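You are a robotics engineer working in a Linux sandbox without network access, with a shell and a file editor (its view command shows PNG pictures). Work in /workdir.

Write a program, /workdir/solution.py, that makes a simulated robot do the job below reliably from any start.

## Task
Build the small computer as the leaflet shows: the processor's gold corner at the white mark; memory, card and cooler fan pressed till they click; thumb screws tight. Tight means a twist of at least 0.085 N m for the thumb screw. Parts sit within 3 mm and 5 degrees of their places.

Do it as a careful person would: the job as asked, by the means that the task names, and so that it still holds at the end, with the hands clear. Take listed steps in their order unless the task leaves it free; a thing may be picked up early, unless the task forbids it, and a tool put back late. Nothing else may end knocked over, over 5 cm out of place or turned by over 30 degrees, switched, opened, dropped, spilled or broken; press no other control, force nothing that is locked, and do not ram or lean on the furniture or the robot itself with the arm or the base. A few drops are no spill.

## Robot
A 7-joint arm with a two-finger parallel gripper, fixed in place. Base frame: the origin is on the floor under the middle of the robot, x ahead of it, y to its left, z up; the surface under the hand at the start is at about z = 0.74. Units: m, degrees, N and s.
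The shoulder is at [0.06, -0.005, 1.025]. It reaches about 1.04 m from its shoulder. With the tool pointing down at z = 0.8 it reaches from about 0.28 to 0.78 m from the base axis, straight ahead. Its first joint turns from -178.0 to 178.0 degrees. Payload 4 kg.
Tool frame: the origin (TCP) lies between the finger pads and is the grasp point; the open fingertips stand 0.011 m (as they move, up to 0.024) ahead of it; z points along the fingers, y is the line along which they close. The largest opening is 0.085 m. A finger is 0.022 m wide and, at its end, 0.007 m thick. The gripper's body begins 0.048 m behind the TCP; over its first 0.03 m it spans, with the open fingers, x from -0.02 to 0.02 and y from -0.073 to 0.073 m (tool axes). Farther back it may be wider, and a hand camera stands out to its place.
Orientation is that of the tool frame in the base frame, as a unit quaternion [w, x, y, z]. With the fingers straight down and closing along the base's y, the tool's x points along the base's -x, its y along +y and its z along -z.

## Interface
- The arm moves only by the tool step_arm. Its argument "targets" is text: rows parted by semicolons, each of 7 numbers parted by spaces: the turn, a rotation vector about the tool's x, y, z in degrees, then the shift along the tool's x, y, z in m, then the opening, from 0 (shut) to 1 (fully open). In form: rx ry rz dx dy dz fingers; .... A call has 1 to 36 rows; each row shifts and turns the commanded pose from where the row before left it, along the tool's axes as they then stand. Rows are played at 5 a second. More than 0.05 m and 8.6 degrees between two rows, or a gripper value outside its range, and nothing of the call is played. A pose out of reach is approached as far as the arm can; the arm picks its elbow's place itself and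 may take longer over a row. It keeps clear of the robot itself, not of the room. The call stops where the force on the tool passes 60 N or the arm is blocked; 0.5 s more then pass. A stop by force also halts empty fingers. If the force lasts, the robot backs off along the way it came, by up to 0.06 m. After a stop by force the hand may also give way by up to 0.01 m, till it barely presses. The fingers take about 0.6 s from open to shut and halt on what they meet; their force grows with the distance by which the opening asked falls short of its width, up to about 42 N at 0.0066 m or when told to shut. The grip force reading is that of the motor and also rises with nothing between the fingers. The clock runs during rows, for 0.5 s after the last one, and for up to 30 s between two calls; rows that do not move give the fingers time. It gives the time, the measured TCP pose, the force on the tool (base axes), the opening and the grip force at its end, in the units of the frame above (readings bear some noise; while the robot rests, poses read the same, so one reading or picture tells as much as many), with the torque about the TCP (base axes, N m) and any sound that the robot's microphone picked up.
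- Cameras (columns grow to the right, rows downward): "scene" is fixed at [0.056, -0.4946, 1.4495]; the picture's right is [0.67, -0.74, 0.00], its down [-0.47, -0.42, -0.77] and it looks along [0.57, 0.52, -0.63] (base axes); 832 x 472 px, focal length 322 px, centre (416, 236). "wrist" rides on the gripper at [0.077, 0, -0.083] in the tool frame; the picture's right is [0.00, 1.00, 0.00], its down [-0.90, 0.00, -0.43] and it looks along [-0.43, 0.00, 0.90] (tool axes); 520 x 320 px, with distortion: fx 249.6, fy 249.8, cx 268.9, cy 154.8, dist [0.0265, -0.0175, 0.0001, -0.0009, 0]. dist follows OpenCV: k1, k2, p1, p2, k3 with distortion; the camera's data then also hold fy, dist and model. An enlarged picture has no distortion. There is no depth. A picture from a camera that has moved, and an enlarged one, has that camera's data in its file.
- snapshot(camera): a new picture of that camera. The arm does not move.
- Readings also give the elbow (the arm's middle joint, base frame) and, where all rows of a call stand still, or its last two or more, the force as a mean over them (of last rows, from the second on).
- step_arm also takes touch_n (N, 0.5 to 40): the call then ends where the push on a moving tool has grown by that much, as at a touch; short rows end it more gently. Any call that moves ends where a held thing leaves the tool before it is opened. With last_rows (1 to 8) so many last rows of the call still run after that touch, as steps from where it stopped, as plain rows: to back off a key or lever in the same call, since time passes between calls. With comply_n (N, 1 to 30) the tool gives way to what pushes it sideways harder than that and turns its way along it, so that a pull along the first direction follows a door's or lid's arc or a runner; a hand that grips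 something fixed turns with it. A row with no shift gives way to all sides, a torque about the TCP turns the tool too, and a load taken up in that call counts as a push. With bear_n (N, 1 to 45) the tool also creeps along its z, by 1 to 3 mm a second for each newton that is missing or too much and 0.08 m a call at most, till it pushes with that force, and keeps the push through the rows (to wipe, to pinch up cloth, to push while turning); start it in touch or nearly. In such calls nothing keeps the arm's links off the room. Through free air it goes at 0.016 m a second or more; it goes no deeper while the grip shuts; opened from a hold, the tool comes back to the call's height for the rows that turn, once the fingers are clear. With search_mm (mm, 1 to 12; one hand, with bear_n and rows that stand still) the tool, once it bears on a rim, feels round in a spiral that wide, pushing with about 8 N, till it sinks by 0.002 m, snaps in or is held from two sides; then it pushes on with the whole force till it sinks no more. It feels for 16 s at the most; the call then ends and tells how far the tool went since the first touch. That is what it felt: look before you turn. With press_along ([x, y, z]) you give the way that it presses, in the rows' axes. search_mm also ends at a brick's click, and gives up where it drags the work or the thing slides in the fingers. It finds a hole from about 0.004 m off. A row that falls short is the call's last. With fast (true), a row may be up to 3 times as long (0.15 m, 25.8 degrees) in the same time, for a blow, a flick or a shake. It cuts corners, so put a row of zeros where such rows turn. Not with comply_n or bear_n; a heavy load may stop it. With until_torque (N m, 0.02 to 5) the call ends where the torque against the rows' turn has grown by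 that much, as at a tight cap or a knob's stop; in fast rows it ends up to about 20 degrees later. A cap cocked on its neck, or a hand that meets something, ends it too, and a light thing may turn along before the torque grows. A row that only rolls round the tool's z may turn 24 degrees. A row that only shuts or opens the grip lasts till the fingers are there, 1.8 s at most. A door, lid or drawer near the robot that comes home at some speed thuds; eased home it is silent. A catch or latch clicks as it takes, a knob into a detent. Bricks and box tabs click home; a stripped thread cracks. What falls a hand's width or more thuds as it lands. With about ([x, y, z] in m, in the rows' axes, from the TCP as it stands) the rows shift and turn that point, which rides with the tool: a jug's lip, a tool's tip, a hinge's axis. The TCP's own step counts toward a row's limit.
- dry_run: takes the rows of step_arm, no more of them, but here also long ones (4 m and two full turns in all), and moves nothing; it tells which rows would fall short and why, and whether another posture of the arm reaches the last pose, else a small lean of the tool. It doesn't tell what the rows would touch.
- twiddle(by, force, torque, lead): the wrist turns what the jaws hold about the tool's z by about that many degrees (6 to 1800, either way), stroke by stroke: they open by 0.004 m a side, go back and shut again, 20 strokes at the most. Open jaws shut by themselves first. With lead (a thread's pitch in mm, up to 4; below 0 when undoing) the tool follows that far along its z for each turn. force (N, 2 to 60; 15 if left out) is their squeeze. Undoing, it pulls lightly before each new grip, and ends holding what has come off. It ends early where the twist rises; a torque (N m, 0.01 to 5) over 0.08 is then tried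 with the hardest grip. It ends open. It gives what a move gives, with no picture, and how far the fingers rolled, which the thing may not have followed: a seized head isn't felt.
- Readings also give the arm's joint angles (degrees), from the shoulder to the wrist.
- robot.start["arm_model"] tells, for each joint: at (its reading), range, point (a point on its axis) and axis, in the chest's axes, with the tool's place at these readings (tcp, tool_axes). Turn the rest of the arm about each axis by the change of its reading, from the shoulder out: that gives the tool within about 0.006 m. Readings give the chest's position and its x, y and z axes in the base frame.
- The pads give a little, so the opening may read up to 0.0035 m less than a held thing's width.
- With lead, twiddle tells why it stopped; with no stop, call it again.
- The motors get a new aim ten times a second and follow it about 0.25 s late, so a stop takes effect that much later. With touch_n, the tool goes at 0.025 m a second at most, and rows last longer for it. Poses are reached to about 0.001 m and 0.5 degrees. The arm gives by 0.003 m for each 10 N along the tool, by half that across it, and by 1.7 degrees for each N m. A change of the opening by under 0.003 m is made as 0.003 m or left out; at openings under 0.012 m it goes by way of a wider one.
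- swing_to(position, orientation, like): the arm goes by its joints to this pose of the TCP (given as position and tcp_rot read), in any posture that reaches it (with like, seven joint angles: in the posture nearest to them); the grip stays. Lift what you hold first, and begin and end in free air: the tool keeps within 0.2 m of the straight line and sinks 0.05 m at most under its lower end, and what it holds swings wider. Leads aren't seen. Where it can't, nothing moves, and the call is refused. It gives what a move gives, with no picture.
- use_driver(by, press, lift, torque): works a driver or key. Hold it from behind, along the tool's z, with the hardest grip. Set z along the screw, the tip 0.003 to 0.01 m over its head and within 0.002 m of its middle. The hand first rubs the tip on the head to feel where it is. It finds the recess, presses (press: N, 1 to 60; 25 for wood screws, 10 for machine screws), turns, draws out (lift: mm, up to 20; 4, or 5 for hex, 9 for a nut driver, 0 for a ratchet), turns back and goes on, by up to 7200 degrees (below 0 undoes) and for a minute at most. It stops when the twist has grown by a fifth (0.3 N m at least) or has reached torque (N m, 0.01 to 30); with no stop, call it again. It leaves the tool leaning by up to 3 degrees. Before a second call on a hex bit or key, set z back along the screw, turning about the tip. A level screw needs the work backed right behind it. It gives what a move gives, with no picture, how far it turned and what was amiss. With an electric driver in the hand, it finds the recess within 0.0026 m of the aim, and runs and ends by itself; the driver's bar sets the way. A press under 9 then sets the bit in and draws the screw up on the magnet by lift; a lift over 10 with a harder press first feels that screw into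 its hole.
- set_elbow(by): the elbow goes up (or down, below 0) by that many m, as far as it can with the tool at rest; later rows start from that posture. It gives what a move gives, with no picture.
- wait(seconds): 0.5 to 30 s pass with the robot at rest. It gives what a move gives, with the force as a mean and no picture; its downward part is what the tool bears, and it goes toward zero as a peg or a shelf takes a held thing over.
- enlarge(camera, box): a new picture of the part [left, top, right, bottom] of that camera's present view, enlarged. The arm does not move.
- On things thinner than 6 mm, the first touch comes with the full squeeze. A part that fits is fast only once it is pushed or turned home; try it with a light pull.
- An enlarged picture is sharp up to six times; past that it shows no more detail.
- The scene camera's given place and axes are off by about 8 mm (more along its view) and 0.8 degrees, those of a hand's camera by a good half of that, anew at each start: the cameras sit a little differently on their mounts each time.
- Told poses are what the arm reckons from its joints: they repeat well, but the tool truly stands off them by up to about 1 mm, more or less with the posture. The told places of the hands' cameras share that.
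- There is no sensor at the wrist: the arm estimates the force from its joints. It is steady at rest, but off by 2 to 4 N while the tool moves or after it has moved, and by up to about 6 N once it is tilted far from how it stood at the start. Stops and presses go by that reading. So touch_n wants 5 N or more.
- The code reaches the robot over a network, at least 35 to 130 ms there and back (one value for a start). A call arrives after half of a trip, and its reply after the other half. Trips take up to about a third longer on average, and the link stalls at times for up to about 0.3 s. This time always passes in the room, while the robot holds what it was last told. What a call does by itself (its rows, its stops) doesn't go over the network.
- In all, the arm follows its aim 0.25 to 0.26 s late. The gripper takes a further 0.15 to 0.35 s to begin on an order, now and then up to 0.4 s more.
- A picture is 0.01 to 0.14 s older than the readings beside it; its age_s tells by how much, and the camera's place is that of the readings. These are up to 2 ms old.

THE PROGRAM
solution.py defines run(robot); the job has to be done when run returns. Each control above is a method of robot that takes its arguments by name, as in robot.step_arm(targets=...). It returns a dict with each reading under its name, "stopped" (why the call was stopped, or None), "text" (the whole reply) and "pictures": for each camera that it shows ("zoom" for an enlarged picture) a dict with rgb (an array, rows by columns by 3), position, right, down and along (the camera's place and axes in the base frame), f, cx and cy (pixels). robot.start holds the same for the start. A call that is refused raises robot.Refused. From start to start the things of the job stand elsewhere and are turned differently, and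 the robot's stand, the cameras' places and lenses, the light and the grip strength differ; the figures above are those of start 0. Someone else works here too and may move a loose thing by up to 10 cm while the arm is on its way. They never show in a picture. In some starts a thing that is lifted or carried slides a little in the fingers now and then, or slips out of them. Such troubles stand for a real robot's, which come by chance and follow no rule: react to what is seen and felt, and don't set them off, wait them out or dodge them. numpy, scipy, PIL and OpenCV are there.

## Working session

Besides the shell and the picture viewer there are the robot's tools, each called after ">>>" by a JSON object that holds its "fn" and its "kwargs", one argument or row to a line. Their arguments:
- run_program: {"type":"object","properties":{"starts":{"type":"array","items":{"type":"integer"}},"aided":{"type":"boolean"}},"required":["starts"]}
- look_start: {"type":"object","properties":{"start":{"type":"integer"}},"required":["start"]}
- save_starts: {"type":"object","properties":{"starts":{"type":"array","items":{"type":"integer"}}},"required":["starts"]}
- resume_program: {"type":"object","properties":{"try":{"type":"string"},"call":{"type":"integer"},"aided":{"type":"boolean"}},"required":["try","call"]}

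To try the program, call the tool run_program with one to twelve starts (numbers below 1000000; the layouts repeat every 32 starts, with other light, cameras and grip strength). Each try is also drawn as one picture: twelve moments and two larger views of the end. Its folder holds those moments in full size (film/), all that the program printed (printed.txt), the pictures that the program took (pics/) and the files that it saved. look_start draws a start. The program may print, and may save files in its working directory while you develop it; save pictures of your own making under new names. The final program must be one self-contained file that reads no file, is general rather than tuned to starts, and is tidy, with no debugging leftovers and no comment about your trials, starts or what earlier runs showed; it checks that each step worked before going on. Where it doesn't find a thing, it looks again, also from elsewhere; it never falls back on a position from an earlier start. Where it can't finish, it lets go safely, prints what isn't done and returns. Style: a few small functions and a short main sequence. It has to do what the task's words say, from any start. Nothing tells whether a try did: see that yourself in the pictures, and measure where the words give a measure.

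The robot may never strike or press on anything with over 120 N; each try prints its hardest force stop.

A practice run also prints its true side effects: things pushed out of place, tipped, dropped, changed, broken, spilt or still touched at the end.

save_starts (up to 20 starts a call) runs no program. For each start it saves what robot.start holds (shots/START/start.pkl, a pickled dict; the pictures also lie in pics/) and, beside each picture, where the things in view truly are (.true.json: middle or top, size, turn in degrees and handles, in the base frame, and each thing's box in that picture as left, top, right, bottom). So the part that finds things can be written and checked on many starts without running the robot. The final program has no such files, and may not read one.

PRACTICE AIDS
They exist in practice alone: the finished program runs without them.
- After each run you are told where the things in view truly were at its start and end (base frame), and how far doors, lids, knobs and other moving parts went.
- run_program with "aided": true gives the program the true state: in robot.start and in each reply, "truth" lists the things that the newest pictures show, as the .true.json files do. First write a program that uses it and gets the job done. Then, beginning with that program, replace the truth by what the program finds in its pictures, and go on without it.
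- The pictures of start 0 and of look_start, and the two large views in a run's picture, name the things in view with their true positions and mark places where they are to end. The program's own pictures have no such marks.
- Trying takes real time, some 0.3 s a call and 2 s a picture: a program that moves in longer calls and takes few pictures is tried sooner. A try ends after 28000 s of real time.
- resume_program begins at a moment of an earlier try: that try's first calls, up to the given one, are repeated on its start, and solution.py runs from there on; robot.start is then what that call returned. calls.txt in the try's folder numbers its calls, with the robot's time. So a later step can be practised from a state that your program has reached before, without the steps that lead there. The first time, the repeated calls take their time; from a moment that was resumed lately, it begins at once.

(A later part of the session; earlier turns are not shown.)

```bash
cd /workdir && cat src/c_vision.py src/d_detect.py
```

```text
# ---------------------------------------------------------------- measuring in pictures

def camera_pose(data):
    pose = frame(*1000 * np.array(data["position"]))
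    pose[:3, :3] = Rotation.from_matrix(np.c_[data["right"], data["down"], data["along"]]).as_matrix()
    return pose


class Picture:
    """An undistorted picture, with the camera's pose as told and as corrected by its mount."""

    def __init__(self, data, mount, blockers=()):
        self.rgb = data["rgb"].astype(np.float32)
        self.focal, self.centre = data["f"], np.array([data["cx"], data["cy"]]) - 0.5
        self.told = camera_pose(data)
        self.pose, self.blockers = self.told @ mount, list(blockers)

    def pixels(self, points):
        """Where points, given in the camera's frame, appear."""
        return self.centre + self.focal * points[..., :2] / np.maximum(points[..., 2:], 1.0)

    def rays(self, pixels):
        return np.c_[(pixels - self.centre) / self.focal, np.ones(len(pixels))]

    def inside(self, pixels, margin):
        return ((pixels > margin) & (pixels < np.array(self.rgb.shape[1::-1]) - 1 - margin)).all(-1)


def sampled(image, pixels):
    pixels = pixels.astype(np.float32)
    return cv2.remap(image, pixels[..., 0], pixels[..., 1], cv2.INTER_LINEAR, borderMode=cv2.BORDER_REPLICATE)


def trace(things, camera, rays):
    """Depth, shaded colour and normal of what each ray meets first among (solids, pose) pairs."""
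    depth, colour, normal = np.full(len(rays), np.inf), np.tile(TABLE, (len(rays), 1)), np.zeros((len(rays), 3))
    for solids, pose in things:
        eye = inv(pose) @ camera
        along = rays @ eye[:3, :3].T
        for solid in solids:
            slope = along @ solid.normals.T + 1e-12
            reach = (solid.limits - solid.normals @ eye[:3, 3]) / slope
            entries = np.where(slope < 0, reach, -np.inf)
            entry = entries.max(1)
            hit = (entry > 0) & (entry < depth) & (entry < np.where(slope > 0, reach, np.inf).min(1))
            depth[hit] = entry[hit]
            normal[hit] = solid.normals[entries[hit].argmax(1)] @ pose[:3, :3].T
            colour[hit] = solid.colour * (0.7 + 0.3 * normal[hit, 2:])
    return depth, colour, normal


Outline = namedtuple("Outline", "picture points across contrast")


def outline(picture, solids, pose, around=(), spacing=7.0):
    """Points on the edges that a part shows, with the direction and colour step across each."""
    view = inv(picture.pose) @ pose
    starts, ends = (np.concatenate([getattr(s, end) for s in solids]) for end in ("starts", "ends"))
    span = picture.pixels(moved(view, ends)) - picture.pixels(moved(view, starts))
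    length = norm(span, axis=1) + 1e-6
    count = np.minimum(np.diff(np.floor(np.cumsum(np.r_[0, length]) / spacing)), 150).astype(int)
    edge = np.repeat(np.arange(len(count)), count)
    share = (np.arange(len(edge)) - np.repeat(np.cumsum(count) - count, count) + 0.5) / count[edge]
    points = starts[edge] + (ends - starts)[edge] * share[:, None]
    across = (span[:, ::-1] * [1, -1] / length[:, None])[edge]
    seen = moved(view, points)
    pixels = picture.pixels(seen)
    things = [(solids, pose), *around]
    keep = np.flatnonzero(picture.inside(pixels, 4))
    keep = keep[trace(things + picture.blockers, picture.pose, picture.rays(pixels[keep]))[0] > seen[keep, 2] - 0.2]
    (_, left, facing), (_, right, other) = (
        trace(things, picture.pose, picture.rays(pixels[keep] + side * across[keep])) for side in (-1.2, 1.2))
    step = np.log(right / left)
    shows = (norm(step, axis=1) > 0.1) | (norm(facing - other, axis=1) > 0.7)
    contrast = (right - left) / (norm(right - left, axis=1)[:, None] + 1e-6) * (norm(step, axis=1) > 0.75)[:, None]
    return Outline(picture, points[keep][shows], across[keep][shows], contrast[shows])


def edge_strength(step, contrast):
    """How strong a colour step is; where the model foretells its sign, only that sign counts."""
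    return np.where(contrast.any(-1), np.maximum((step * contrast).sum(-1), 0), norm(step, axis=-1))


def edge_scores(line, pixels, blur):
    """For each row of candidate pixels, the summed evidence that the outline lies there."""
    image = line.picture.rgb
    smooth = cv2.GaussianBlur(image, (0, 0), blur)
    ahead, behind = (sampled(smooth, pixels + side * blur * line.across) for side in (1, -1))
    strength = edge_strength(ahead - behind, line.contrast.astype(np.float32)) / ((ahead + behind).mean(-1) + 40)
    return (strength / (strength + 0.12)).sum(1)


def edge_gaps(line, pixels, reach):
    """How far across the outline the best edge near each point lies, and how much it counts."""
    steps = np.arange(-np.ceil(2 * reach) - 1.5, np.ceil(2 * reach) + 2)
    smooth = cv2.GaussianBlur(line.picture.rgb, (0, 0), 0.7)
    path = pixels[:, None] + steps[:, None] * line.across[:, None]
    profile = np.mean([sampled(smooth, path + k * line.across[:, None, ::-1] * [1, -1]) for k in (-1.5, 0, 1.5)], 0)
    strength = edge_strength(np.diff(profile, axis=1), line.contrast[:, None])
    before, middle, after = strength[:, :-2], strength[:, 1:-1], strength[:, 2:]
    gaps = steps[1:-2] + 0.5 + 0.5 * (before - after) / np.minimum(before - 2 * middle + after, -1e-6)
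    clear = middle / (profile[:, 1:-2].mean(-1) + 40)
    weight = (middle > before) * (middle >= after) * clear ** 2 / (clear ** 2 + 0.03 ** 2) * np.exp(-(gaps / reach) ** 2)
    best = (np.arange(len(pixels)), weight.argmax(1))
    return np.where(weight[best] > 0, gaps[best], 0), weight[best]


def rates(project, values):
    """The change of projected pixels for each of the values."""
    here = project(values)
    return np.stack([(project(values + 0.01 * unit) - here) / 0.01 for unit in np.eye(len(values))], -1)


def refine(lines, projections, spread, reaches=(3, 2, 1.5, 1.2, 1.2)):
    """Values, with the prior spread given, that bring the outlines onto edges; and the share that matches."""
    values = np.zeros(len(spread))
    for reach in reaches:
        matrix = np.diag(1 / np.maximum(spread, 1e-4) ** 2)
        pull, weights = -matrix @ values, []
        for line, project in zip(lines, projections):
            gaps, weight = edge_gaps(line, project(values), reach)
            rate = np.einsum("nij,ni->nj", rates(project, values), line.across)
            matrix += rate.T @ (rate * weight[:, None])
            pull += rate.T @ (gaps * weight)
            weights.append(weight)
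        values = values + np.linalg.solve(matrix, pull)
    return values, np.mean(np.concatenate(weights))


def search(lines, projections, spread):
    """The values within the spread that score best, by ever finer random sampling."""
    zero, random = np.zeros(len(spread)), np.random.default_rng(0)
    linear = [(project(zero), rates(project, zero)) for project in projections]
    swing = max(np.sqrt(((rate * spread) ** 2).sum((1, 2)).mean()) for _, rate in linear)
    best, scale = zero[None], 1.0
    while scale == 1.0 or scale * swing > 3:
        count = 1500 if scale == 1.0 else 500
        tries = np.r_[best, best[random.integers(len(best), size=count)]
                      + random.uniform(-1, 1, (count, len(spread))) * spread * scale]
        tries = np.clip(tries, -1.3 * spread, 1.3 * spread)
        scores = 0
        for line, (pixels, rate) in zip(lines, linear):
            few = slice(None, None, 1 + len(pixels) // 300)
            thin = Outline(line.picture, *(part[few] for part in line[1:]))
            scores += few.step * edge_scores(thin, pixels[few] + np.einsum("nij,kj->kni", rate[few], tries),
                                             max(1.0, scale * swing / 10))
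        best, scale = tries[np.argsort(-scores)[:12]], scale / 2.5
    return best[0]


def fit(pictures, solids, pose, spread, around=()):
    """The pose of a part near the given one, and the share of its edges that the pictures confirm.

    The spread tells how far off the pose may be along and about each of the part's own axes.
    """
    spread = np.array(spread, float)
    for stage in ("wide", "narrow", "fine"):
        lines = [line for line in (outline(p, solids, pose, around) for p in pictures) if len(line.points) > 8]
        if not lines:
            return pose, 0.0
        projections = [lambda values, line=line, view=inv(line.picture.pose) @ pose:
                       line.picture.pixels(moved(view @ frame(*values), line.points)) for line in lines]
        if stage == "fine":
            values, match = refine(lines, projections, np.minimum(spread, 1.0))
        else:
            values = search(lines, projections, spread if stage == "wide" else spread / 5)
        pose = pose @ frame(*values)
    return pose, match


def calibrate(sightings, mount):
    """Where the camera truly sits on the hand, from (picture, solids, pose, fixed) sightings of one thing and the pads."""
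    marks = []
    for picture, solids, pose, fixed in sightings:
        points = outline(picture, solids, pose, spacing=40).points
        marks.append((picture, points, picture.pixels(moved(inv(picture.pose) @ pose, points)), pose if fixed is None else fixed))
    loose = [k for k, sighting in enumerate(sightings) if sighting[3] is None]

    def misses(values):
        camera, shifts = mount @ frame(*values[:6]), values[12:].reshape(-1, 6)
        poses = {k: marks[loose[0]][3] @ frame(*values[6:12]) @ frame(*shift) for k, shift in zip(loose, shifts)}
        errors = [(picture.pixels(moved(inv(picture.told @ camera) @ poses.get(k, pose), points)) - pixels).ravel()
                  * 5 / np.sqrt(len(points)) for k, (picture, points, pixels, pose) in enumerate(marks)]
        level = (marks[loose[0]][3] @ frame(*values[6:12]))[:2, 2] / 0.001
        return np.concatenate([*errors, (shifts / [0.3, 0.3, 0.3, 0.05, 0.05, 0.05]).ravel(), level])

    return mount @ frame(*least_squares(misses, np.zeros(12 + 6 * len(loose)), loss="soft_l1").x[:6])


# ---------------------------------------------------------------- finding things on the table

CELL, LEVEL = 2.5, 6.0


def tone(rgb):
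    """Colours in a scale where hue counts more than brightness."""
    logs = np.log(np.asarray(rgb, np.float32) + 20)
    return logs - 0.5 * logs.mean(-1, keepdims=True)


def pixel_grid(low, high, count):
    return np.stack(np.meshgrid(*np.linspace(low, high, count).T), -1).reshape(-1, 2)


def top_outline(solids):
    """Some 150 points on the edges that a thing shows from above, and the direction across each."""
    size = np.abs(corners(solids)).max()
    view = Picture(dict(rgb=np.zeros((400, 400, 3)), f=190 * 2e4 / size, cx=200, cy=200, position=[0, 0, 20],
                        right=[1, 0, 0], down=[0, -1, 0], along=[0, 0, -1]), frame())
    line = outline(view, solids, frame(), spacing=3)
    few = np.linspace(0, len(line.points) - 1, 150).astype(int)
    return line.points[few], np.degrees(np.arctan2(-line.across[few, 1], line.across[few, 0]))


class Chart:
    """The edges that several pictures show over a rectangle of the table, height by height."""

    def __init__(self, pictures, origin, size):
        self.pictures, self.origin, self.layers = pictures, origin, {}
        self.columns, self.rows = (int(side / CELL) for side in size)
        self.images = []
        for picture in pictures:
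            size = picture.rgb.shape[1::-1]
            hidden = trace(picture.blockers, picture.pose, picture.rays(pixel_grid([0, 0], size, 80)))[0] < np.inf
            clear = cv2.erode(1 - hidden.reshape(80, 80).astype(np.float32), None, borderValue=0)
            self.images.append(np.dstack([np.log(cv2.GaussianBlur(picture.rgb, (0, 0), 0.6) + 30), cv2.resize(clear, size)]))

    def layer(self, level):
        """For each of twelve directions, how well the pictures agree on an edge at this height."""
        if level not in self.layers:
            total, seen = 0, 0.3
            for picture, image in zip(self.pictures, self.images):
                view = inv(picture.pose) @ self.origin @ frame(z=level * LEVEL)
                lens = np.c_[np.diag([picture.focal] * 2 + [0])[:, :2], [*picture.centre, 1]]
                flat = cv2.warpPerspective(image, lens @ (view[:3, [0, 1, 3]] * [CELL / 2, CELL / 2, 1]),
                                           (2 * self.columns, 2 * self.rows), flags=cv2.INTER_LINEAR | cv2.WARP_INVERSE_MAP)
                dx, dy = (cv2.Sobel(flat, -1, *order)[..., :3] for order in ((1, 0), (0, 1)))
                field = cv2.GaussianBlur(np.dstack([(dx * dx - dy * dy) @ np.ones(3, np.float32),
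                                                    (2 * dx * dy) @ np.ones(3, np.float32)]), (0, 0), 0.7)[::2, ::2]
                weight = flat[::2, ::2, 3:] ** 4
                total, seen = total + weight * field / (norm(field, axis=2, keepdims=True) + 0.5), seen + weight
            turn = np.radians(30 * np.arange(12))
            self.layers[level] = np.moveaxis(total / seen @ [np.cos(turn), np.sin(turn)] * 100, 2, 0).astype(np.int16)
        return self.layers[level]

    def candidates(self, solids, taken, count):
        """The likeliest poses of a thing, away from the (solids, pose) pairs already taken."""
        points, across = top_outline(solids)
        radius, levels = norm(points[:, :2], axis=1).max(), np.round(points[:, 2] / LEVEL).astype(int)
        rim = int(radius / CELL) + 2
        cells = np.stack(np.meshgrid(np.arange(self.columns), np.arange(self.rows), [0]), -1).reshape(-1, 3) * CELL
        free = np.ones((self.rows, self.columns), np.uint8)
        for other, pose in taken:
            footprint = corners(other, inv(self.origin) @ pose)[:, :2] / CELL
            cv2.fillConvexPoly(free, cv2.convexHull(footprint.round().astype(np.int32)), 0)
        layers = {level: np.pad(self.layer(level) * free, ((0, 0), (rim, rim), (rim, rim))) for level in set(levels)}
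        yaws = np.linspace(0, 360, 4 * int(max(radius, 40) / 2.5), endpoint=False)
        scores = np.zeros((len(yaws), self.rows, self.columns), np.int16)
        for score, yaw in zip(scores, yaws):
            spots = np.round(moved(frame(rz=yaw), points)[:, :2] / CELL).astype(int) + rim
            for (x, y), level, direction in zip(spots, levels, np.round((across + yaw) / 15).astype(int) % 12):
                score += layers[level][direction, y:y + self.rows, x:x + self.columns]
        best = scores.max(0)
        peaks = np.flatnonzero(best == cv2.dilate(best, np.ones((9, 9))))
        return [self.origin @ frame(*cells[k], rz=yaws[scores.reshape(len(yaws), -1)[:, k].argmax()])
                for k in peaks[np.argsort(-best.flat[peaks])[:count]]]


def colour_errors(picture, solids, poses):
    """How ill each of a thing's possible poses explains the colours at the spots where these poses differ."""
    extent = np.concatenate([picture.pixels(corners(solids, inv(picture.pose) @ pose)) for pose in poses])
    pixels = pixel_grid(extent.min(0), extent.max(0), 110)
    traces = [trace([(solids, pose)], picture.pose, picture.rays(pixels)) for pose in poses]
    nearest = np.min([depth for depth, _, _ in traces], 0)
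    keep = picture.inside(pixels, 1) & (nearest < trace(picture.blockers, picture.pose, picture.rays(pixels))[0])
    telling = norm(np.ptp([tone(colour[keep]) for _, colour, _ in traces], axis=0), axis=1) > 0.25
    if telling.sum() < 30:
        return np.ones(len(poses))
    seen = tone(sampled(cv2.GaussianBlur(picture.rgb, (0, 0), 1.0), pixels[None, keep])[0])
    misses = [seen - tone(colour[keep]) for _, colour, _ in traces]
    light = np.median(np.mean(misses, 0)[~telling], 0) if (~telling).sum() > 100 else 0
    return np.array([np.minimum(((miss[telling] - light) ** 2).sum(1), 1).mean() for miss in misses])
```

```bash
cd /workdir && cat src/e_motion.py src/f_bench.py
```

```text
# ---------------------------------------------------------------- the arm

FULL_OPENING, UPPER_ARM, FOREARM = 85.3, 420.8, 314.4
CAMERA_TILT = 25.4
STILL = np.zeros(6)


class Trouble(Exception):
    """A step did not work."""


class Slipped(Trouble):
    """The part has left the fingers."""


def hand_pose(point, heading, pitch=0.0):
    """The tool pointing down, its camera towards the heading, pitched about the closing line."""
    return frame(*point, rz=heading) @ frame(rx=180) @ frame(ry=pitch)


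def raised(pose, height):
    return frame(z=height) @ pose


def pose_terms(tool):
    """The tool's position, the level rotation vector by which it leans, and its heading without that lean."""
    axis = np.cross([0, 0, -1], tool[:3, 2])
    lean = axis / (norm(axis) + 1e-12) * np.degrees(np.arctan2(norm(axis), -tool[2, 2]))
    return np.r_[tool[:3, 3], lean, yaw_of(frame(0, 0, 0, *-lean) @ tool)]


def wrist_of(tool):
    return moved(tool, [0, 0, -309.5])


def wrist_roll(tool):
    """About the angle of the last joint in this pose, with the elbow up."""
    return wrapped(pose_terms(tool)[6] - bearing(wrist_of(tool)))


def reachable(tool):
    """Whether the arm takes this pose with the elbow up and some room left in its joints."""
    wrist = wrist_of(tool) - SHOULDER
    span = norm(wrist)
    if not 270 < span < UPPER_ARM + FOREARM - 8:
        return False
    slope = np.arcsin(wrist[2] / span) - np.arccos((span ** 2 + FOREARM ** 2 - UPPER_ARM ** 2) / (2 * span * FOREARM))
    forearm = np.r_[np.cos(slope) * wrist[:2] / norm(wrist[:2]), np.sin(slope)]
    return forearm @ tool[:3, 2] > np.cos(np.radians(110))


class Arm:
    """Moves the tool, takes pictures and keeps the latest readings."""

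    def __init__(self, robot):
        self.robot, self.opening, self.clicked = robot, FULL_OPENING, False
        self.read(robot.start)
        self.lens = robot.start["pictures"]["wrist"]
        self.camera, self.mount = inv(self.tool) @ camera_pose(self.lens), frame()

    def read(self, reply):
        self.reply, self.stopped = reply, reply["stopped"]
        self.tool = frame(*1000 * np.array(reply["position"]))
        self.tool[:3, :3] = Rotation.from_quat(np.roll(reply["tcp_rot"], -1)).as_matrix()
        self.width = 1000 * reply["gripper_width"]
        self.force = np.array(reply.get("mean force", reply["wrist_force"]), float)
        self.clicked |= any(sound in reply["text"] for sound in ("click", "snap"))
        if self.stopped and "left the tool" in self.stopped:
            raise Slipped("it slipped out of the fingers")

    def play(self, steps, **options):
        """Plays steps, each the six offsets in the tool's frame, until one stops."""
        rows = [" ".join("%.6f" % value for value in (*step[3:], *step[:3] / 1000, min(self.opening / FULL_OPENING, 1)))
                for step in steps]
        for first in range(0, len(rows), 36):
            self.read(self.robot.step_arm(targets=";".join(rows[first:first + 36]), **options))
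            if self.stopped:
                return

    def go(self, *goals, pace=36.0, rest=2, **options):
        """Goes straight from goal to goal, turning the way that keeps the last joint within its range."""
        poses, roll = [self.tool], self.reply["joint angles"][6]
        for goal in goals:
            start = pose_terms(poses[-1])
            change = pose_terms(goal) - start
            change[6] = wrapped(change[6])
            roll += change[6] - wrapped(bearing(wrist_of(goal)) - bearing(wrist_of(poses[-1])))
            if abs(roll) > 180 and abs(change[6]) > 15:
                change[6], roll = change[6] - 360 * np.sign(roll), wrapped(roll)
            count = int(np.ceil(max(norm(change[:3]) / pace, (norm(change[3:6]) + abs(change[6])) / 6.5, 0.1)))
            share = np.arange(1, count + 1) / count
            poses += [frame(*terms[:6]) @ hand_pose([0, 0, 0], terms[6])
                      for terms in start + np.outer(share - 0.04 * np.sin(2 * np.pi * share), change)]
        self.play([offsets(inv(a) @ b) for a, b in zip(poses, poses[1:])] + [STILL] * rest, **options)

    def move(self, *goals, **options):
        """Goes through free air."""
        self.go(*goals, **options)
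        if self.stopped or norm((self.tool - goals[-1])[:3, 3]) > 8:
            raise Trouble("the arm did not get where it should")

    def align(self, goal):
        """Goes through free air and takes out what the joints' friction leaves over."""
        self.move(goal, pace=12.0)
        for _ in range(6):
            error = offsets(inv(self.tool) @ goal)
            if (np.abs(error) < 0.3).all():
                return
            self.move(self.tool @ frame(*0.7 * error))

    def shift(self, vector, pace, rest=1, **options):
        """Shifts the commanded pose by a vector in the base frame."""
        count = int(np.ceil(norm(vector) / pace + 1e-6))
        self.play([np.r_[self.tool[:3, :3].T @ vector / count, 0, 0, 0]] * count + [STILL] * rest, **options)

    def press(self, push, unloaded, point, target):
        """Presses with a growing force till a click or the push is reached, then lets up.

        The point, given in the tool's frame, is kept over the target, from which the arm's give would drive it outward.
        """
        aim, outward = self.tool[:3, 3], frame(rz=bearing(target))[:3, 0]
        for _ in range(14):
            load = self.force - unloaded
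            if self.clicked or load[2] > push - 2 or moved(self.tool, point)[2] < target[2] - 4:
                break
            deeper = 0.45 * min(push - load[2], 5 + load[2] / 3, 12)
            sideways = (0.6 * (target - moved(self.tool, point)) + 0.15 * load) * [1, 1, 0] - 0.12 * deeper * outward
            self.shift(sideways - [0, 0, deeper], 2.0, rest=3)
            aim = aim + sideways - [0, 0, deeper]
            note("      p", (moved(self.tool, point) - target) @ frame(rz=bearing(target))[:3, :3], (self.force - unloaded) @ frame(rz=bearing(target))[:3, :3])
            if self.stopped:
                return
        self.shift(self.tool[:3, 3] - aim, 5.0, rest=3)

    def grip(self, opening):
        self.opening = opening
        self.play([STILL] * 3)

    def raise_elbow(self):
        """Puts the elbow up again if it has wandered to the side."""
        sideways = frame(rz=bearing(wrist_of(self.tool)))[:3, 1]
        if abs((1000 * np.array(self.reply["elbow"]) - SHOULDER) @ sideways) > 110:
            self.read(self.robot.set_elbow(by=0.2))

    def swing(self, goal):
        """Goes by the joints to the goal, and arrives with the elbow up."""
        quaternion = np.roll(Rotation.from_matrix(goal[:3, :3]).as_quat(), 1)
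        self.read(self.robot.swing_to(position=list(goal[:3, 3] / 1000), orientation=list(quaternion),
                                      like=[bearing(goal[:3, 3]), 20, 0, 80, 0, 80, wrist_roll(goal)]))

    def look(self, points=None, margin=8.0):
        """A picture of the hand camera, enlarged on the points if there are any."""
        size = np.array(self.lens["rgb"].shape[1::-1])
        low, high = np.zeros(2), size
        if points is not None:
            seen = moved(inv(self.tool @ self.camera @ self.mount), points)
            pixels = [self.lens["cx"], self.lens["cy"]] + self.lens["f"] * seen[:, :2] / np.maximum(seen[:, 2:], 1)
            low, high = np.clip([pixels.min(0) - margin, pixels.max(0) + margin], 0, size)
        half = max(*(high - low) / size, 0.17) * size / 2
        middle = np.clip((low + high) / 2, half, size - half)
        reply = self.robot.enlarge(camera="wrist", box=[int(round(v)) for v in (*middle - half, *middle + half)])
        picture = Picture(reply["pictures"]["zoom"], self.mount)
        self.tool = picture.told @ inv(self.camera)
        picture.blockers = [(hand(self.width - 1.2), self.tool)]
        return picture


# ---------------------------------------------------------------- the bench

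LOOK_Z, CARRY_Z, LANE_Y = 1045.0, 845.0, 20.0
SURVEY_SPOTS = ((-360, -70), (-140, -130), (100, -130), (340, -130), (470, 0), (300, 100), (-60, 60))


def view_pose(spot, target=None):
    """The tool high over the bench, its camera near the spot and looking straight down or towards the target."""
    heading = bearing(spot)
    outward = frame(rz=heading)[:3, 0]
    for radius in np.arange(np.clip((spot - SHOULDER) @ outward, 350, 750), 340, -10):
        tilt = 0 if target is None else np.degrees(np.arctan2((target - SHOULDER) @ outward - radius, 400)) - 5
        tool = hand_pose([*(SHOULDER + (radius - 34) * outward)[:2], LOOK_Z], heading, CAMERA_TILT + np.clip(tilt, -14, 15))
        if reachable(tool):
            break
    return tool


class Lot:
    """Parts of one kind that wait together, on their stand if they have one."""

    def __init__(self, name):
        self.name, self.kind, self.pose = name, KINDS[name], None
        self.stand, self.seats = self.kind.stand, list(self.kind.seats)

    def solids(self, but=None):
        return self.stand + [solid for seat in self.seats if seat is not but for solid in placed(self.kind.solids, seat)]


class Bench:
    """What is known of the case, the parts built into it, and the kit round it."""

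    def __init__(self, arm, case):
        self.arm, self.case, self.leaflet = arm, case, None
        self.built, self.lots = [("case", CASE, frame())], [Lot(name) for name in KINDS]

    def assembly(self):
        return [solid for _, solids, pose in self.built for solid in placed(solids, pose)]

    def things(self, but=None):
        """All that stands on the table, as (solids, pose) pairs."""
        lots = [(lot.solids(), lot.pose) for lot in self.lots if lot is not but and lot.pose is not None and lot.solids()]
        return [(self.assembly(), self.case), (LEAFLET_SPACE, self.leaflet), *lots]

    def travel(self, goal, below=25.0, rest=2):
        """Carries the tool, and what reaches so far below it, over the kit and in front of the leaflet."""
        height = max(CARRY_Z + below, min(self.arm.tool[2, 3], goal[2, 3]))
        ends = [raised(pose, max(height - pose[2, 3], 0)) for pose in (self.arm.tool, goal)]
        lane = [frame(*self.case[:3, 1] * min(LANE_Y - moved(inv(self.case), pose[:3, 3])[1], 0)) @ pose for pose in ends]
        self.arm.move(ends[0], *(lane if height < LOOK_Z - 10 else []), ends[1], goal, rest=rest)


def sight_pads(arm):
    """The open pads as the camera shows them."""
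    solids, picture = pads(arm.width), arm.look()
    picture.blockers = []
    pose, _ = fit([picture], solids, arm.tool, [12, 12, 14, 0, 0, 0])
    picture = arm.look(corners(solids, pose), 20)
    picture.blockers = []
    pose, match = fit([picture], solids, pose, [3, 3, 3, 0.6, 0.6, 0.6])
    return (picture, solids, pose, arm.tool), match


def find_case(arm):
    """Looks round from near the robot till the case is in view."""
    first = bearing(arm.tool[:3, 3])
    arm.move(raised(arm.tool, 1100 - arm.tool[2, 3]))
    for turn in (0, 35, -35, 70, -70, 15, -15):
        heading = np.clip(first, 20, 55) + turn
        spot = SHOULDER + moved(frame(rz=heading), [380, 0, 70])
        (arm.move if turn else arm.swing)(hand_pose(spot, heading, CAMERA_TILT + 10))
        arm.grip(FULL_OPENING)
        (picture, _, seen, tool), match = sight_pads(arm)
        if match > 0.55:
            arm.mount = arm.mount @ inv(picture.pose) @ frame(*(tool - seen)[:3, 3]) @ picture.pose
        picture = arm.look()
        chart = Chart([picture], frame(*SHOULDER[:2], TABLE_Z, rz=heading - 90) @ frame(-450, 250), (900, 500))
        for pose in chart.candidates(placed(CASE, frame(z=8)), [], 2):
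            pose, match = fit([picture], CASE, pose @ frame(z=8), [5, 5, 5, 0.5, 0.5, 2])
            if match > 0.45:
                return pose
    raise Trouble("the case was not found")


def calibrate_camera(arm, case):
    """Finds the camera's true place on the hand by looking at the pads, and at the case from several sides."""
    sightings, pad_sightings = [], []
    for x, y, turn, pitch in ((0, -60, 0, 25), (90, -20, -70, 10), (0, 10, 0, 0), (-90, -20, 70, 10), (0, -60, 0, 25)):
        arm.move(hand_pose(moved(case, [x, y, 190]), yaw_of(case) + 90 + turn, pitch), rest=4)
        picture = arm.look(corners(CASE, case))
        pose, match = fit([picture], CASE, case, [5, 5, 5, 0.7, 0.7, 1])
        if match > 0.45:
            sightings.append((picture, CASE, pose, None))
        sighting, match = sight_pads(arm)
        if match > 0.6:
            pad_sightings.append(sighting)
    if len(sightings) < 3 or not pad_sightings:
        raise Trouble("the hand camera could not be calibrated")
    arm.mount = calibrate(sightings + pad_sightings, arm.mount)
    pose, _ = fit([arm.look(corners(CASE, case))], CASE, case, [5, 5, 5, 0.7, 0.7, 1])
    return frame(*pose[:3, 3], rz=yaw_of(pose))


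def survey(bench, shift=(0, 0)):
    """Looks over the whole bench and notes where the leaflet and the kit stand."""
    arm, pictures = bench.arm, []
    arm.opening = FULL_OPENING
    arm.move(raised(arm.tool, LOOK_Z - arm.tool[2, 3]))
    for spot in SURVEY_SPOTS:
        arm.move(view_pose(moved(bench.case, [*np.add(spot, shift), 0])))
        pictures.append(arm.look())
    if bench.leaflet is None:
        behind = [bench.case @ frame(x, y, -8) for x in (-70, 0, 50) for y in (240, 310)]
        bench.leaflet, _ = max((fit(pictures, LEAFLET, pose, [60, 50, 0, 0, 0, 16]) for pose in behind), key=lambda f: f[1])

    def confirm(lot, poses, enough):
        best = enough
        for pose in poses:
            nearest = sorted(pictures, key=lambda picture: norm((picture.pose - pose)[:2, 3]))[:3]
            pose, match = fit(nearest, lot.solids(), frame(*pose[:2, 3], TABLE_Z, rz=yaw_of(pose)), [3, 3, 0, 0, 0, 3])
            if match > best:
                lot.pose, best = pose, match
            if match > 0.62:
                return

    waiting = [lot for lot in bench.lots if lot.seats]
    for lot in waiting:
        known, lot.pose = lot.pose, None
        confirm(lot, [] if known is None else [known], 0.5)
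    chart = Chart(pictures, bench.case @ frame(-640, -300, -8), (1380, 720))
    for count, enough in ((2, 0.55), (8, 0.42)):
        for lot in waiting:
            if lot.pose is None:
                confirm(lot, chart.candidates(lot.solids(), bench.things(), count), enough)


def inspect(bench, lot):
    """Looks at a lot from the side that tells which way round it is; tells whether it is there."""
    arm, kind, solids, pose = bench.arm, lot.kind, lot.solids(), lot.pose
    if kind.side is None:
        view = view_pose(moved(bench.case, [-60, -60, 0]) * 0.2 + pose[:3, 3] * 0.8, pose[:3, 3])
    else:
        face = pose @ frame(rz=kind.side)
        view = min((view_pose(moved(face, [side * 180, 0, 0]), pose[:3, 3]) for side in BOTH), key=lambda tool: (
            abs((inv(face) @ tool @ arm.camera)[0, 3]) < 110, norm(tool[:3, 3] - moved(bench.case, [100, -100, 0]))))
    arm.opening = FULL_OPENING
    bench.travel(view)
    arm.raise_elbow()
    picture = arm.look(corners(solids, pose), 15)
    picture.blockers += bench.things(but=lot)
    poses, matches = zip(*(fit([picture], solids, pose @ frame(rz=turn), [5, 5, 0, 0, 0, 4])
                           for turn in range(0, 360 // kind.symmetry, 90 if lot.name == "processor" else 180)))
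    best = np.argmin(colour_errors(picture, solids, poses) / (np.array(matches) + 0.01))
    lot.pose = poses[best] if matches[best] > 0.4 else None
    return lot.pose is not None


def locate(bench, name):
    """The lot that holds the next part of this kind, just seen at its place."""
    lot = next(lot for lot in bench.lots if lot.name == name and lot.seats)
    for shift in ((0, 0), (60, -50), (-50, 50), (30, 80)):
        if lot.pose is None:
            survey(bench, shift)
        if lot.pose is not None and inspect(bench, lot):
            return lot
    raise Trouble("it was not found")
```

```bash
cd /workdir && cat src/g_steps.py dev/wrap.py
```

```text
# ---------------------------------------------------------------- picking and placing

Plan = namedtuple("Plan", "hold width opening turn")


def clearance(widths, tool, things):
    """The gap between the hand, at each of these openings, and the things."""
    solids = CAMERAS + [solid for width in widths for solid in hand(width)]
    near = [solid for others, pose in things for solid in placed(others, inv(tool) @ pose)
            if distance(np.array([[0, 0, z] for z in (0, -80, -160)]), [solid]) < 120]
    return min(distance(edge_points(solids), near), distance(corners(near), solids) if near else np.inf)


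def holds(kind):
    """All ways to hold a part, as (cost, the tool in the part's frame, width)."""
    for grip in kind.grips:
        for heading, depth, slide, pitch in product(grip.headings, grip.depths, range(-grip.slide, grip.slide + 1, 10),
                                                    range(-grip.pitch, grip.pitch + 1, 5)):
            lean = np.radians(pitch)
            middle = [slide + (depth / 2) * np.tan(lean), 0, 11 * abs(np.sin(lean)) - depth]
            tool = frame(*grip.point, rz=heading) @ hand_pose(middle, 0, pitch) @ frame(z=-fingertip(grip.width))
            yield abs(pitch) / 8 + (slide / 15) ** 2 + (grip.depths[0] - depth) / 4, tool, grip.width


def plan_grip(bench, kind, pose, others, goal):
    """The plainest hold that the arm can reach, with room for the hand, both at the part and at its goal."""
    options = []
    for (cost, hold, width), turn in product(holds(kind), range(0, 360, 360 // kind.symmetry)):
        tools = pose @ hold, goal @ frame(rz=turn) @ hold
        if all(reachable(raised(tool, height)) for tool in tools for height in (0, 105)):
            options.append((cost + sum((wrist_roll(tool) / 130) ** 4 for tool in tools), len(options), hold, width, turn, tools))
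    table, best = (TABLE_TOP, frame()), (-np.inf, None)
    for cost, _, hold, width, turn, tools in sorted(options):
        if -cost < best[0]:
            break
        for spare in (12, 5):
            opening = max(width + spare, 13)
            gap = clearance((width, opening), tools[0], [table, *others])
            if gap > 0.5:
                gap = min(gap, 1.5 + clearance((width, max(width + 4, 13)), tools[1], bench.things()[:2]))
            merit = -cost - 2 * max(3 - gap, 0) - (spare < 12)
            if gap > 0.5 and merit > best[0]:
                best = merit, Plan(hold, width, opening, turn)
    if best[1] is None:
        raise Trouble("there is no way to take hold of it")
    return best[1]


def goal_of(bench, step):
    host = next(pose for name, _, pose in bench.built if name == step.host)
    return raised(bench.case, FLOOR_Z - bench.case[2, 3]) @ host @ step.place


def approach(bench, lot, seat, plan):
    """Hovers over a part and measures it from there."""
    arm, pose = bench.arm, lot.pose @ seat
    tool = pose @ plan.hold
    arm.opening = plan.opening + 20
    bench.travel(raised(tool, max(45, TABLE_Z + 105 - tool[2, 3])), rest=4)
    picture = arm.look(corners(lot.kind.solids, pose), 12)
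    picture.blockers += bench.things(but=lot)
    pose, match = fit([picture], lot.kind.solids, pose, [3, 3, 0.3, 0, 0, 2 * (lot.kind.symmetry < 12)], [(lot.solids(but=seat), lot.pose)])
    if match < 0.35:
        lot.pose = None
        raise Trouble("it is not where it was")
    return pose


def pick(bench, step):
    """Takes the next part of the step's kind; gives the plan and the part's pose in the hand."""
    arm, lot = bench.arm, locate(bench, step.kind)
    seat = min(lot.seats, key=lambda seat: norm((lot.pose @ seat)[:3, 3] - SHOULDER))
    others = [*bench.things(but=lot), (lot.solids(but=seat), lot.pose)]
    plan = plan_grip(bench, lot.kind, lot.pose @ seat, others, goal_of(bench, step))
    tool = approach(bench, lot, seat, plan) @ plan.hold
    thin = step.kind == "processor"
    arm.opening = plan.width + 3.6 if thin else plan.opening
    arm.move(raised(tool, arm.tool[2, 3] - tool[2, 3] - 10))
    arm.go(raised(tool, 4), pace=5.0, touch_n=8)
    if arm.stopped:
        raise Trouble("the fingers met something")
    arm.align(raised(tool, 4 * thin))
    if thin:
        arm.shift([0, 0, -8], 0.8, touch_n=5)
    note("felt", offsets(inv(tool) @ arm.tool))
    held = inv(plan.hold @ frame(*offsets(inv(tool) @ arm.tool) * [1, 0, 1, 0, 1, 0]))
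    arm.grip(plan.width - 2.2 if thin else 0)
    if abs(arm.width - plan.width + 0.5) > 2.5:
        raise Trouble("the fingers did not close on it")
    arm.shift([0, 0, 25], 4.0)
    lot.seats = [other for other in lot.seats if other is not seat]
    return plan, held


def closeups(arm, solids, pose):
    """A picture of a part as a whole, and one of each of its ends."""
    whole = arm.look(corners(solids, pose), 20)
    points = moved(pose, outline(whole, solids, pose).points)
    rows = whole.pixels(moved(inv(whole.pose), points))[:, 1]
    return [whole, *(arm.look(points[abs(rows - end) <= 0.25 * np.ptp(rows)], 12) for end in (rows.min(), rows.max()))]


def measure_held(bench, solids, held):
    """The part's pose in the hand; only a clear change counts as a slide between the pads."""
    arm, around = bench.arm, [(bench.assembly(), bench.case)]
    pictures, inside = closeups(arm, solids, arm.tool @ held), placed(solids, held)
    steady, match = fit(pictures, inside, arm.tool, [1.2, 0.6, 0, 0, 0, 0], around)
    slid, better = fit(pictures, inside, arm.tool, [3, 0.6, 4, 0, 4, 0], around)
    if better > match + 0.15:
        steady, match = slid, better
    return inv(arm.tool) @ steady @ held, match


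def measure_case(bench, step, blockers=()):
    """Corrects the poses of the case and of the step's host by a picture of what is built round the step's place."""
    picture = bench.arm.look(corners([box(-90, 90, -90, 90, 0, 1, GREY)], goal_of(bench, step)))
    picture.blockers += blockers
    pose, match = fit([picture], bench.assembly(), bench.case, [2, 2, 0.5, 0, 0, 0.4])
    if match > 0.35 and len(outline(picture, bench.assembly(), pose).points) > 150:
        bench.case = pose
    if step.host == "cage":
        index = [name for name, _, _ in bench.built].index(step.host)
        name, solids, pose = bench.built[index]
        pose, match = fit([picture], solids, bench.case @ pose, [1, 1, 0, 0, 0, 0.5])
        if match > 0.5:
            bench.built[index] = name, solids, inv(bench.case) @ pose


def tighten(bench):
    arm = bench.arm
    for _ in range(6):
        arm.read(arm.robot.twiddle(by=1800, force=15, torque=0.1, lead=1.0))
        if arm.stopped:
            return


def insert(bench, step, plan, held):
    """Lowers the held part into its place; gives the force that the tool read without a load."""
    arm, solids = bench.arm, KINDS[step.kind].solids
    seated = step.seated

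    def tool_for(height):
        return raised(goal_of(bench, step) @ frame(rz=plan.turn) @ inv(held), height)

    def error():
        return offsets(inv(goal_of(bench, step) @ frame(rz=plan.turn)) @ arm.tool @ held)

    bench.travel(tool_for(step.entry + 20), arm.tool[2, 3] - corners(solids, arm.tool @ held)[:, 2].min(), rest=4)
    for nudge in ((0, 0), (0, 0), (0.9, 0), (-0.9, 0), (0, 0.9), (0, -0.9)):
        held, match = measure_held(bench, solids, held)
        if match < 0.25:
            raise Trouble("it is not in the hand")
        measure_case(bench, step, [(solids, arm.tool @ held)])
        arm.align(tool_for(step.entry + 2) @ frame(*nudge))
        arm.clicked, unloaded = False, arm.force
        for _ in range(3):
            arm.shift([0, 0, -error()[2] - 2.5], 1.2, rest=2, touch_n=7)
            depth = error()[2]
            note("depth", error())
            if depth > seated and step.fastening == "screw":
                arm.play([STILL] * 4, bear_n=9, search_mm=3, press_along=list(-arm.tool[2, :3]))
            elif depth > seated or step.fastening == "click":
                arm.press(CFG.get("push", 30) if step.fastening == "click" else 14, unloaded, held[:3, 3], goal_of(bench, step)[:3, 3])
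            note("then", error())
            if error()[2] < seated:
                return
            if error()[2] > depth - 1:
                break
        arm.shift([0, 0, step.entry + 20 - error()[2]], 5.0, rest=4)
    raise Trouble("it does not go into its place")


def press_from_above(bench, step, pose):
    """Presses on the top of a part with the shut fingertips till it clicks."""
    arm, grip = bench.arm, KINDS[step.kind].grips[0]
    heading = min((pose_terms(arm.tool)[6] + turn for turn in (90, -90)), key=lambda h: abs(wrapped(h - bearing(pose[:3, 3]))))
    top = hand_pose(moved(pose, grip.point), heading) @ frame(z=-fingertip(0))
    arm.opening = 0
    arm.move(raised(top, 30))
    arm.align(raised(top, 5))
    unloaded = arm.force
    arm.shift([0, 0, -9], 1.2, rest=2, touch_n=6)
    note("top", offsets(inv(top) @ arm.tool))
    arm.press(54, unloaded, [0, 0, fingertip(0)], moved(pose, grip.point))
    note("top", offsets(inv(top) @ arm.tool), arm.clicked)
    arm.shift([0, 0, 25], 5.0)


def place(bench, step, plan, held):
    arm, solids = bench.arm, KINDS[step.kind].solids
    insert(bench, step, plan, held)
    if step.fastening == "screw":
        tighten(bench)
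    arm.grip(max(plan.width + 4, 13) + 4 * (step.fastening == "screw"))
    arm.shift([0, 0, 25], 5.0)
    if step.fastening == "click" and not arm.clicked:
        press_from_above(bench, step, goal_of(bench, step))
    arm.opening = FULL_OPENING
    arm.move(raised(arm.tool, 45), rest=4)
    measure_case(bench, step, [(solids, goal_of(bench, step) @ frame(rz=plan.turn))])
    goal = raised(goal_of(bench, step), bench.case[2, 3] - FLOOR_Z) @ frame(rz=plan.turn)
    pictures, around = closeups(arm, solids, goal), [(bench.assembly(), bench.case)]
    pose, match = fit(pictures, solids, goal, [1.5, 1.5, 0, 0, 0, 1], around)
    note("result", offsets(inv(goal) @ pose), match)
    bench.built.append((step.kind, solids, inv(bench.case) @ pose))


def prepare(robot):
    arm = Arm(robot)
    bench = Bench(arm, calibrate_camera(arm, find_case(arm)))
    survey(bench)
    return bench


def install(bench, step):
    for attempt in range(3):
        try:
            grasp = pick(bench, step)
            break
        except Trouble as trouble:
            note("TROUBLE", trouble)
            if attempt == 2:
                raise
            bench.arm.grip(max(bench.arm.width + 10, 13))
            bench.arm.shift([0, 0, 40], 8.0)
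    place(bench, step, *grasp)


def run(robot):
    bench = prepare(robot)
    for step in STEPS:
        install(bench, step)




# ======== DEV ONLY ========
import os, sys, time, pickle, traceback, inspect as _insp, json
np.set_printoptions(suppress=True, linewidth=220, precision=2)
cv2.setNumThreads(1)
_L = {'f': None, 'n': 0, 'pic': 0, 'truth': {}, 't': 0}
def note(*a):
    if _L['f'] is None: _L['f'] = open('log.txt', 'w')
    print(*[np.round(x, 2) if isinstance(x, (float, np.ndarray, np.floating)) else x for x in a], file=_L['f'], flush=True)
_fit = fit
def fit(pictures, solids, pose, spread, around=()):
    t = time.process_time(); q, m = _fit(pictures, solids, pose, spread, around); who = _insp.stack()[1].function
    if who.startswith('<'): who = _insp.stack()[2].function
    _L['pic'] += 1
    note('   fit#%d' % _L['pic'], who, 'd', offsets(inv(pose) @ q), 'm', m, 'cpu %.1f' % (time.process_time() - t))
    if who not in ('survey', 'confirm'):
        ims, pks = [], []; tup = lambda S: [tuple(s) for s in S]
        for p in pictures:
            l = outline(p, solids, q, around, 6); im = p.rgb[..., ::-1].astype(np.uint8).copy()
            if len(l.points):
                uv = p.pixels(moved(inv(p.pose) @ q, l.points)); g, w = edge_gaps(l, uv, 1.2)
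                for u, k in zip(uv, w): cv2.circle(im, (int(u[0] * 16), int(u[1] * 16)), 13, (0, 255, 0) if k > .4 else (255, 0, 255), -1, cv2.LINE_AA, 4)
            ims.append(cv2.resize(im, (520, 320))); pk = dict(p.__dict__); pk['rgb'] = p.rgb.astype(np.uint8); pk['blockers'] = [(tup(S), w) for S, w in p.blockers]; pks.append(pk)
        os.makedirs('fits', exist_ok=True); cv2.imwrite('fits/%03d.jpg' % _L['pic'], np.hstack(ims))
        pickle.dump((pks, tup(solids), pose, spread, [(tup(S), w) for S, w in around], q, m), open('fits/%03d.pkl' % _L['pic'], 'wb'))
    return q, m
_ce = colour_errors
def colour_errors(*a):
    e = _ce(*a); note('   colour_errors', e); return e
_pg = plan_grip
def plan_grip(*a):
    t = time.process_time(); p = _pg(*a); note('   plan', pose_terms(p.hold), p[1:], 'cpu %.1f' % (time.process_time() - t)); return p
class Spy:
    def __init__(s, robot): s.robot = robot; s.start = robot.start; s.Refused = robot.Refused
    def __getattr__(s, name):
        def call(**k):
            who = [f.function for f in _insp.stack()[1:6]]
            r = getattr(s.robot, name)(**k); _L['n'] += 1
            for t in r.get('truth') or []: _L['truth'].setdefault(_L['n'], []).append({a: b for a, b in t.items() if 'box' not in a})
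            if 'heard' in r['text']: note('KEYS', list(r))
            if 'position' in r:
                _L['t'] = r.get('time', _L['t']); extra = {a: b for a, b in k.items() if a not in ('targets', 'position', 'orientation', 'like', 'press_along')}
                odd = [l for l in r['text'].split('\n') if not l.split(':')[0] in ('time', 'position', 'tcp_rot', 'wrist_force', 'moment', 'gripper_width', 'grasp_force', 'joint angles', 'elbow', 'chest position', 'chest axes')]
                note('  c%d' % _L['n'], '%.0fs' % _L['t'], name if name != 'step_arm' else '<'.join(w for w in who[1:4]), len(k.get('targets', '').split(';')), extra or '', 1000 * np.array(r['position']), 'F', r['wrist_force'], 'M', r['moment'], 'w %.1f' % (1000 * r['gripper_width']), 'g', r['grasp_force'], 'j3,7', r['joint angles'][2::4], ('STOP ' + str(r['stopped'])) if r['stopped'] else '', ' | '.join(odd)[:600])
            return r
        return call
def _save(bench, k):
    a = bench.arm
    pickle.dump(dict(k=k, n=_L['n'], camera=a.camera, mount=a.mount, lens=a.lens, opening=a.opening,
                     bench={key: v for key, v in bench.__dict__.items() if key not in ('arm', 'built', 'lots')}, lots=[(l.name, l.pose, l.seats, bool(l.stand)) for l in bench.lots], built=[(n, p) for n, _, p in bench.built]), open('state%02d.pkl' % k, 'wb'))
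_prepare, _install = prepare, install
def prepare(robot):
    if CFG.get('resume'):
        st = pickle.load(open(CFG['resume'], 'rb')); a = Arm.__new__(Arm); a.robot, a.clicked = robot, False
        a.read(robot.wait(seconds=0.5)); a.camera, a.mount, a.lens, a.opening = st['camera'], st['mount'], st['lens'], st['opening']
        bench = Bench(a, None); bench.lots = []
        for n, p, seats, stand in st['lots']: l = Lot(n); l.pose, l.seats, l.stand = p, seats, l.stand if stand else []; bench.lots.append(l)
        bench.__dict__.update(st['bench']); bench.built = [(n, CASE if n == 'case' else KINDS[n].solids, p) for n, p in st['built']]
        _L['n'] += st['n']; del STEPS[:st['k']]; _L['k'] = st['k']
    else:
        bench = _prepare(robot); _L['k'] = 0
        note('mount', offsets(bench.arm.mount), 'case', offsets(bench.case), 'leaflet', offsets(inv(bench.case) @ bench.leaflet))
        for l in bench.lots: note('  lot', l.name, None if l.pose is None else offsets(l.pose)[[0, 1, 5]])
    if 'count' in CFG: del STEPS[CFG['count']:]
    return bench
def install(bench, step):
    if _L['k'] in CFG.get('skip', ()): _L['k'] += 1; return
    _save(bench, _L['k']); note('== step', _L['k'], step.kind, 'after call', _L['n'], 'cpu %.0f' % time.process_time()); _L['k'] += 1
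    r = _install(bench, step); _save(bench, _L['k']); return r
_run = run
def run(robot):
    t = time.time(); note('keys', list(robot.start))
    try: _run(Spy(robot))
    except Exception as e:
        note(traceback.format_exc()); print('EXC', repr(e), 'step', _L.get('k'))
    note('END real %.0f cpu %.0f' % (time.time() - t, time.process_time())); pickle.dump(_L['truth'], open('truth.pkl', 'wb'))
```

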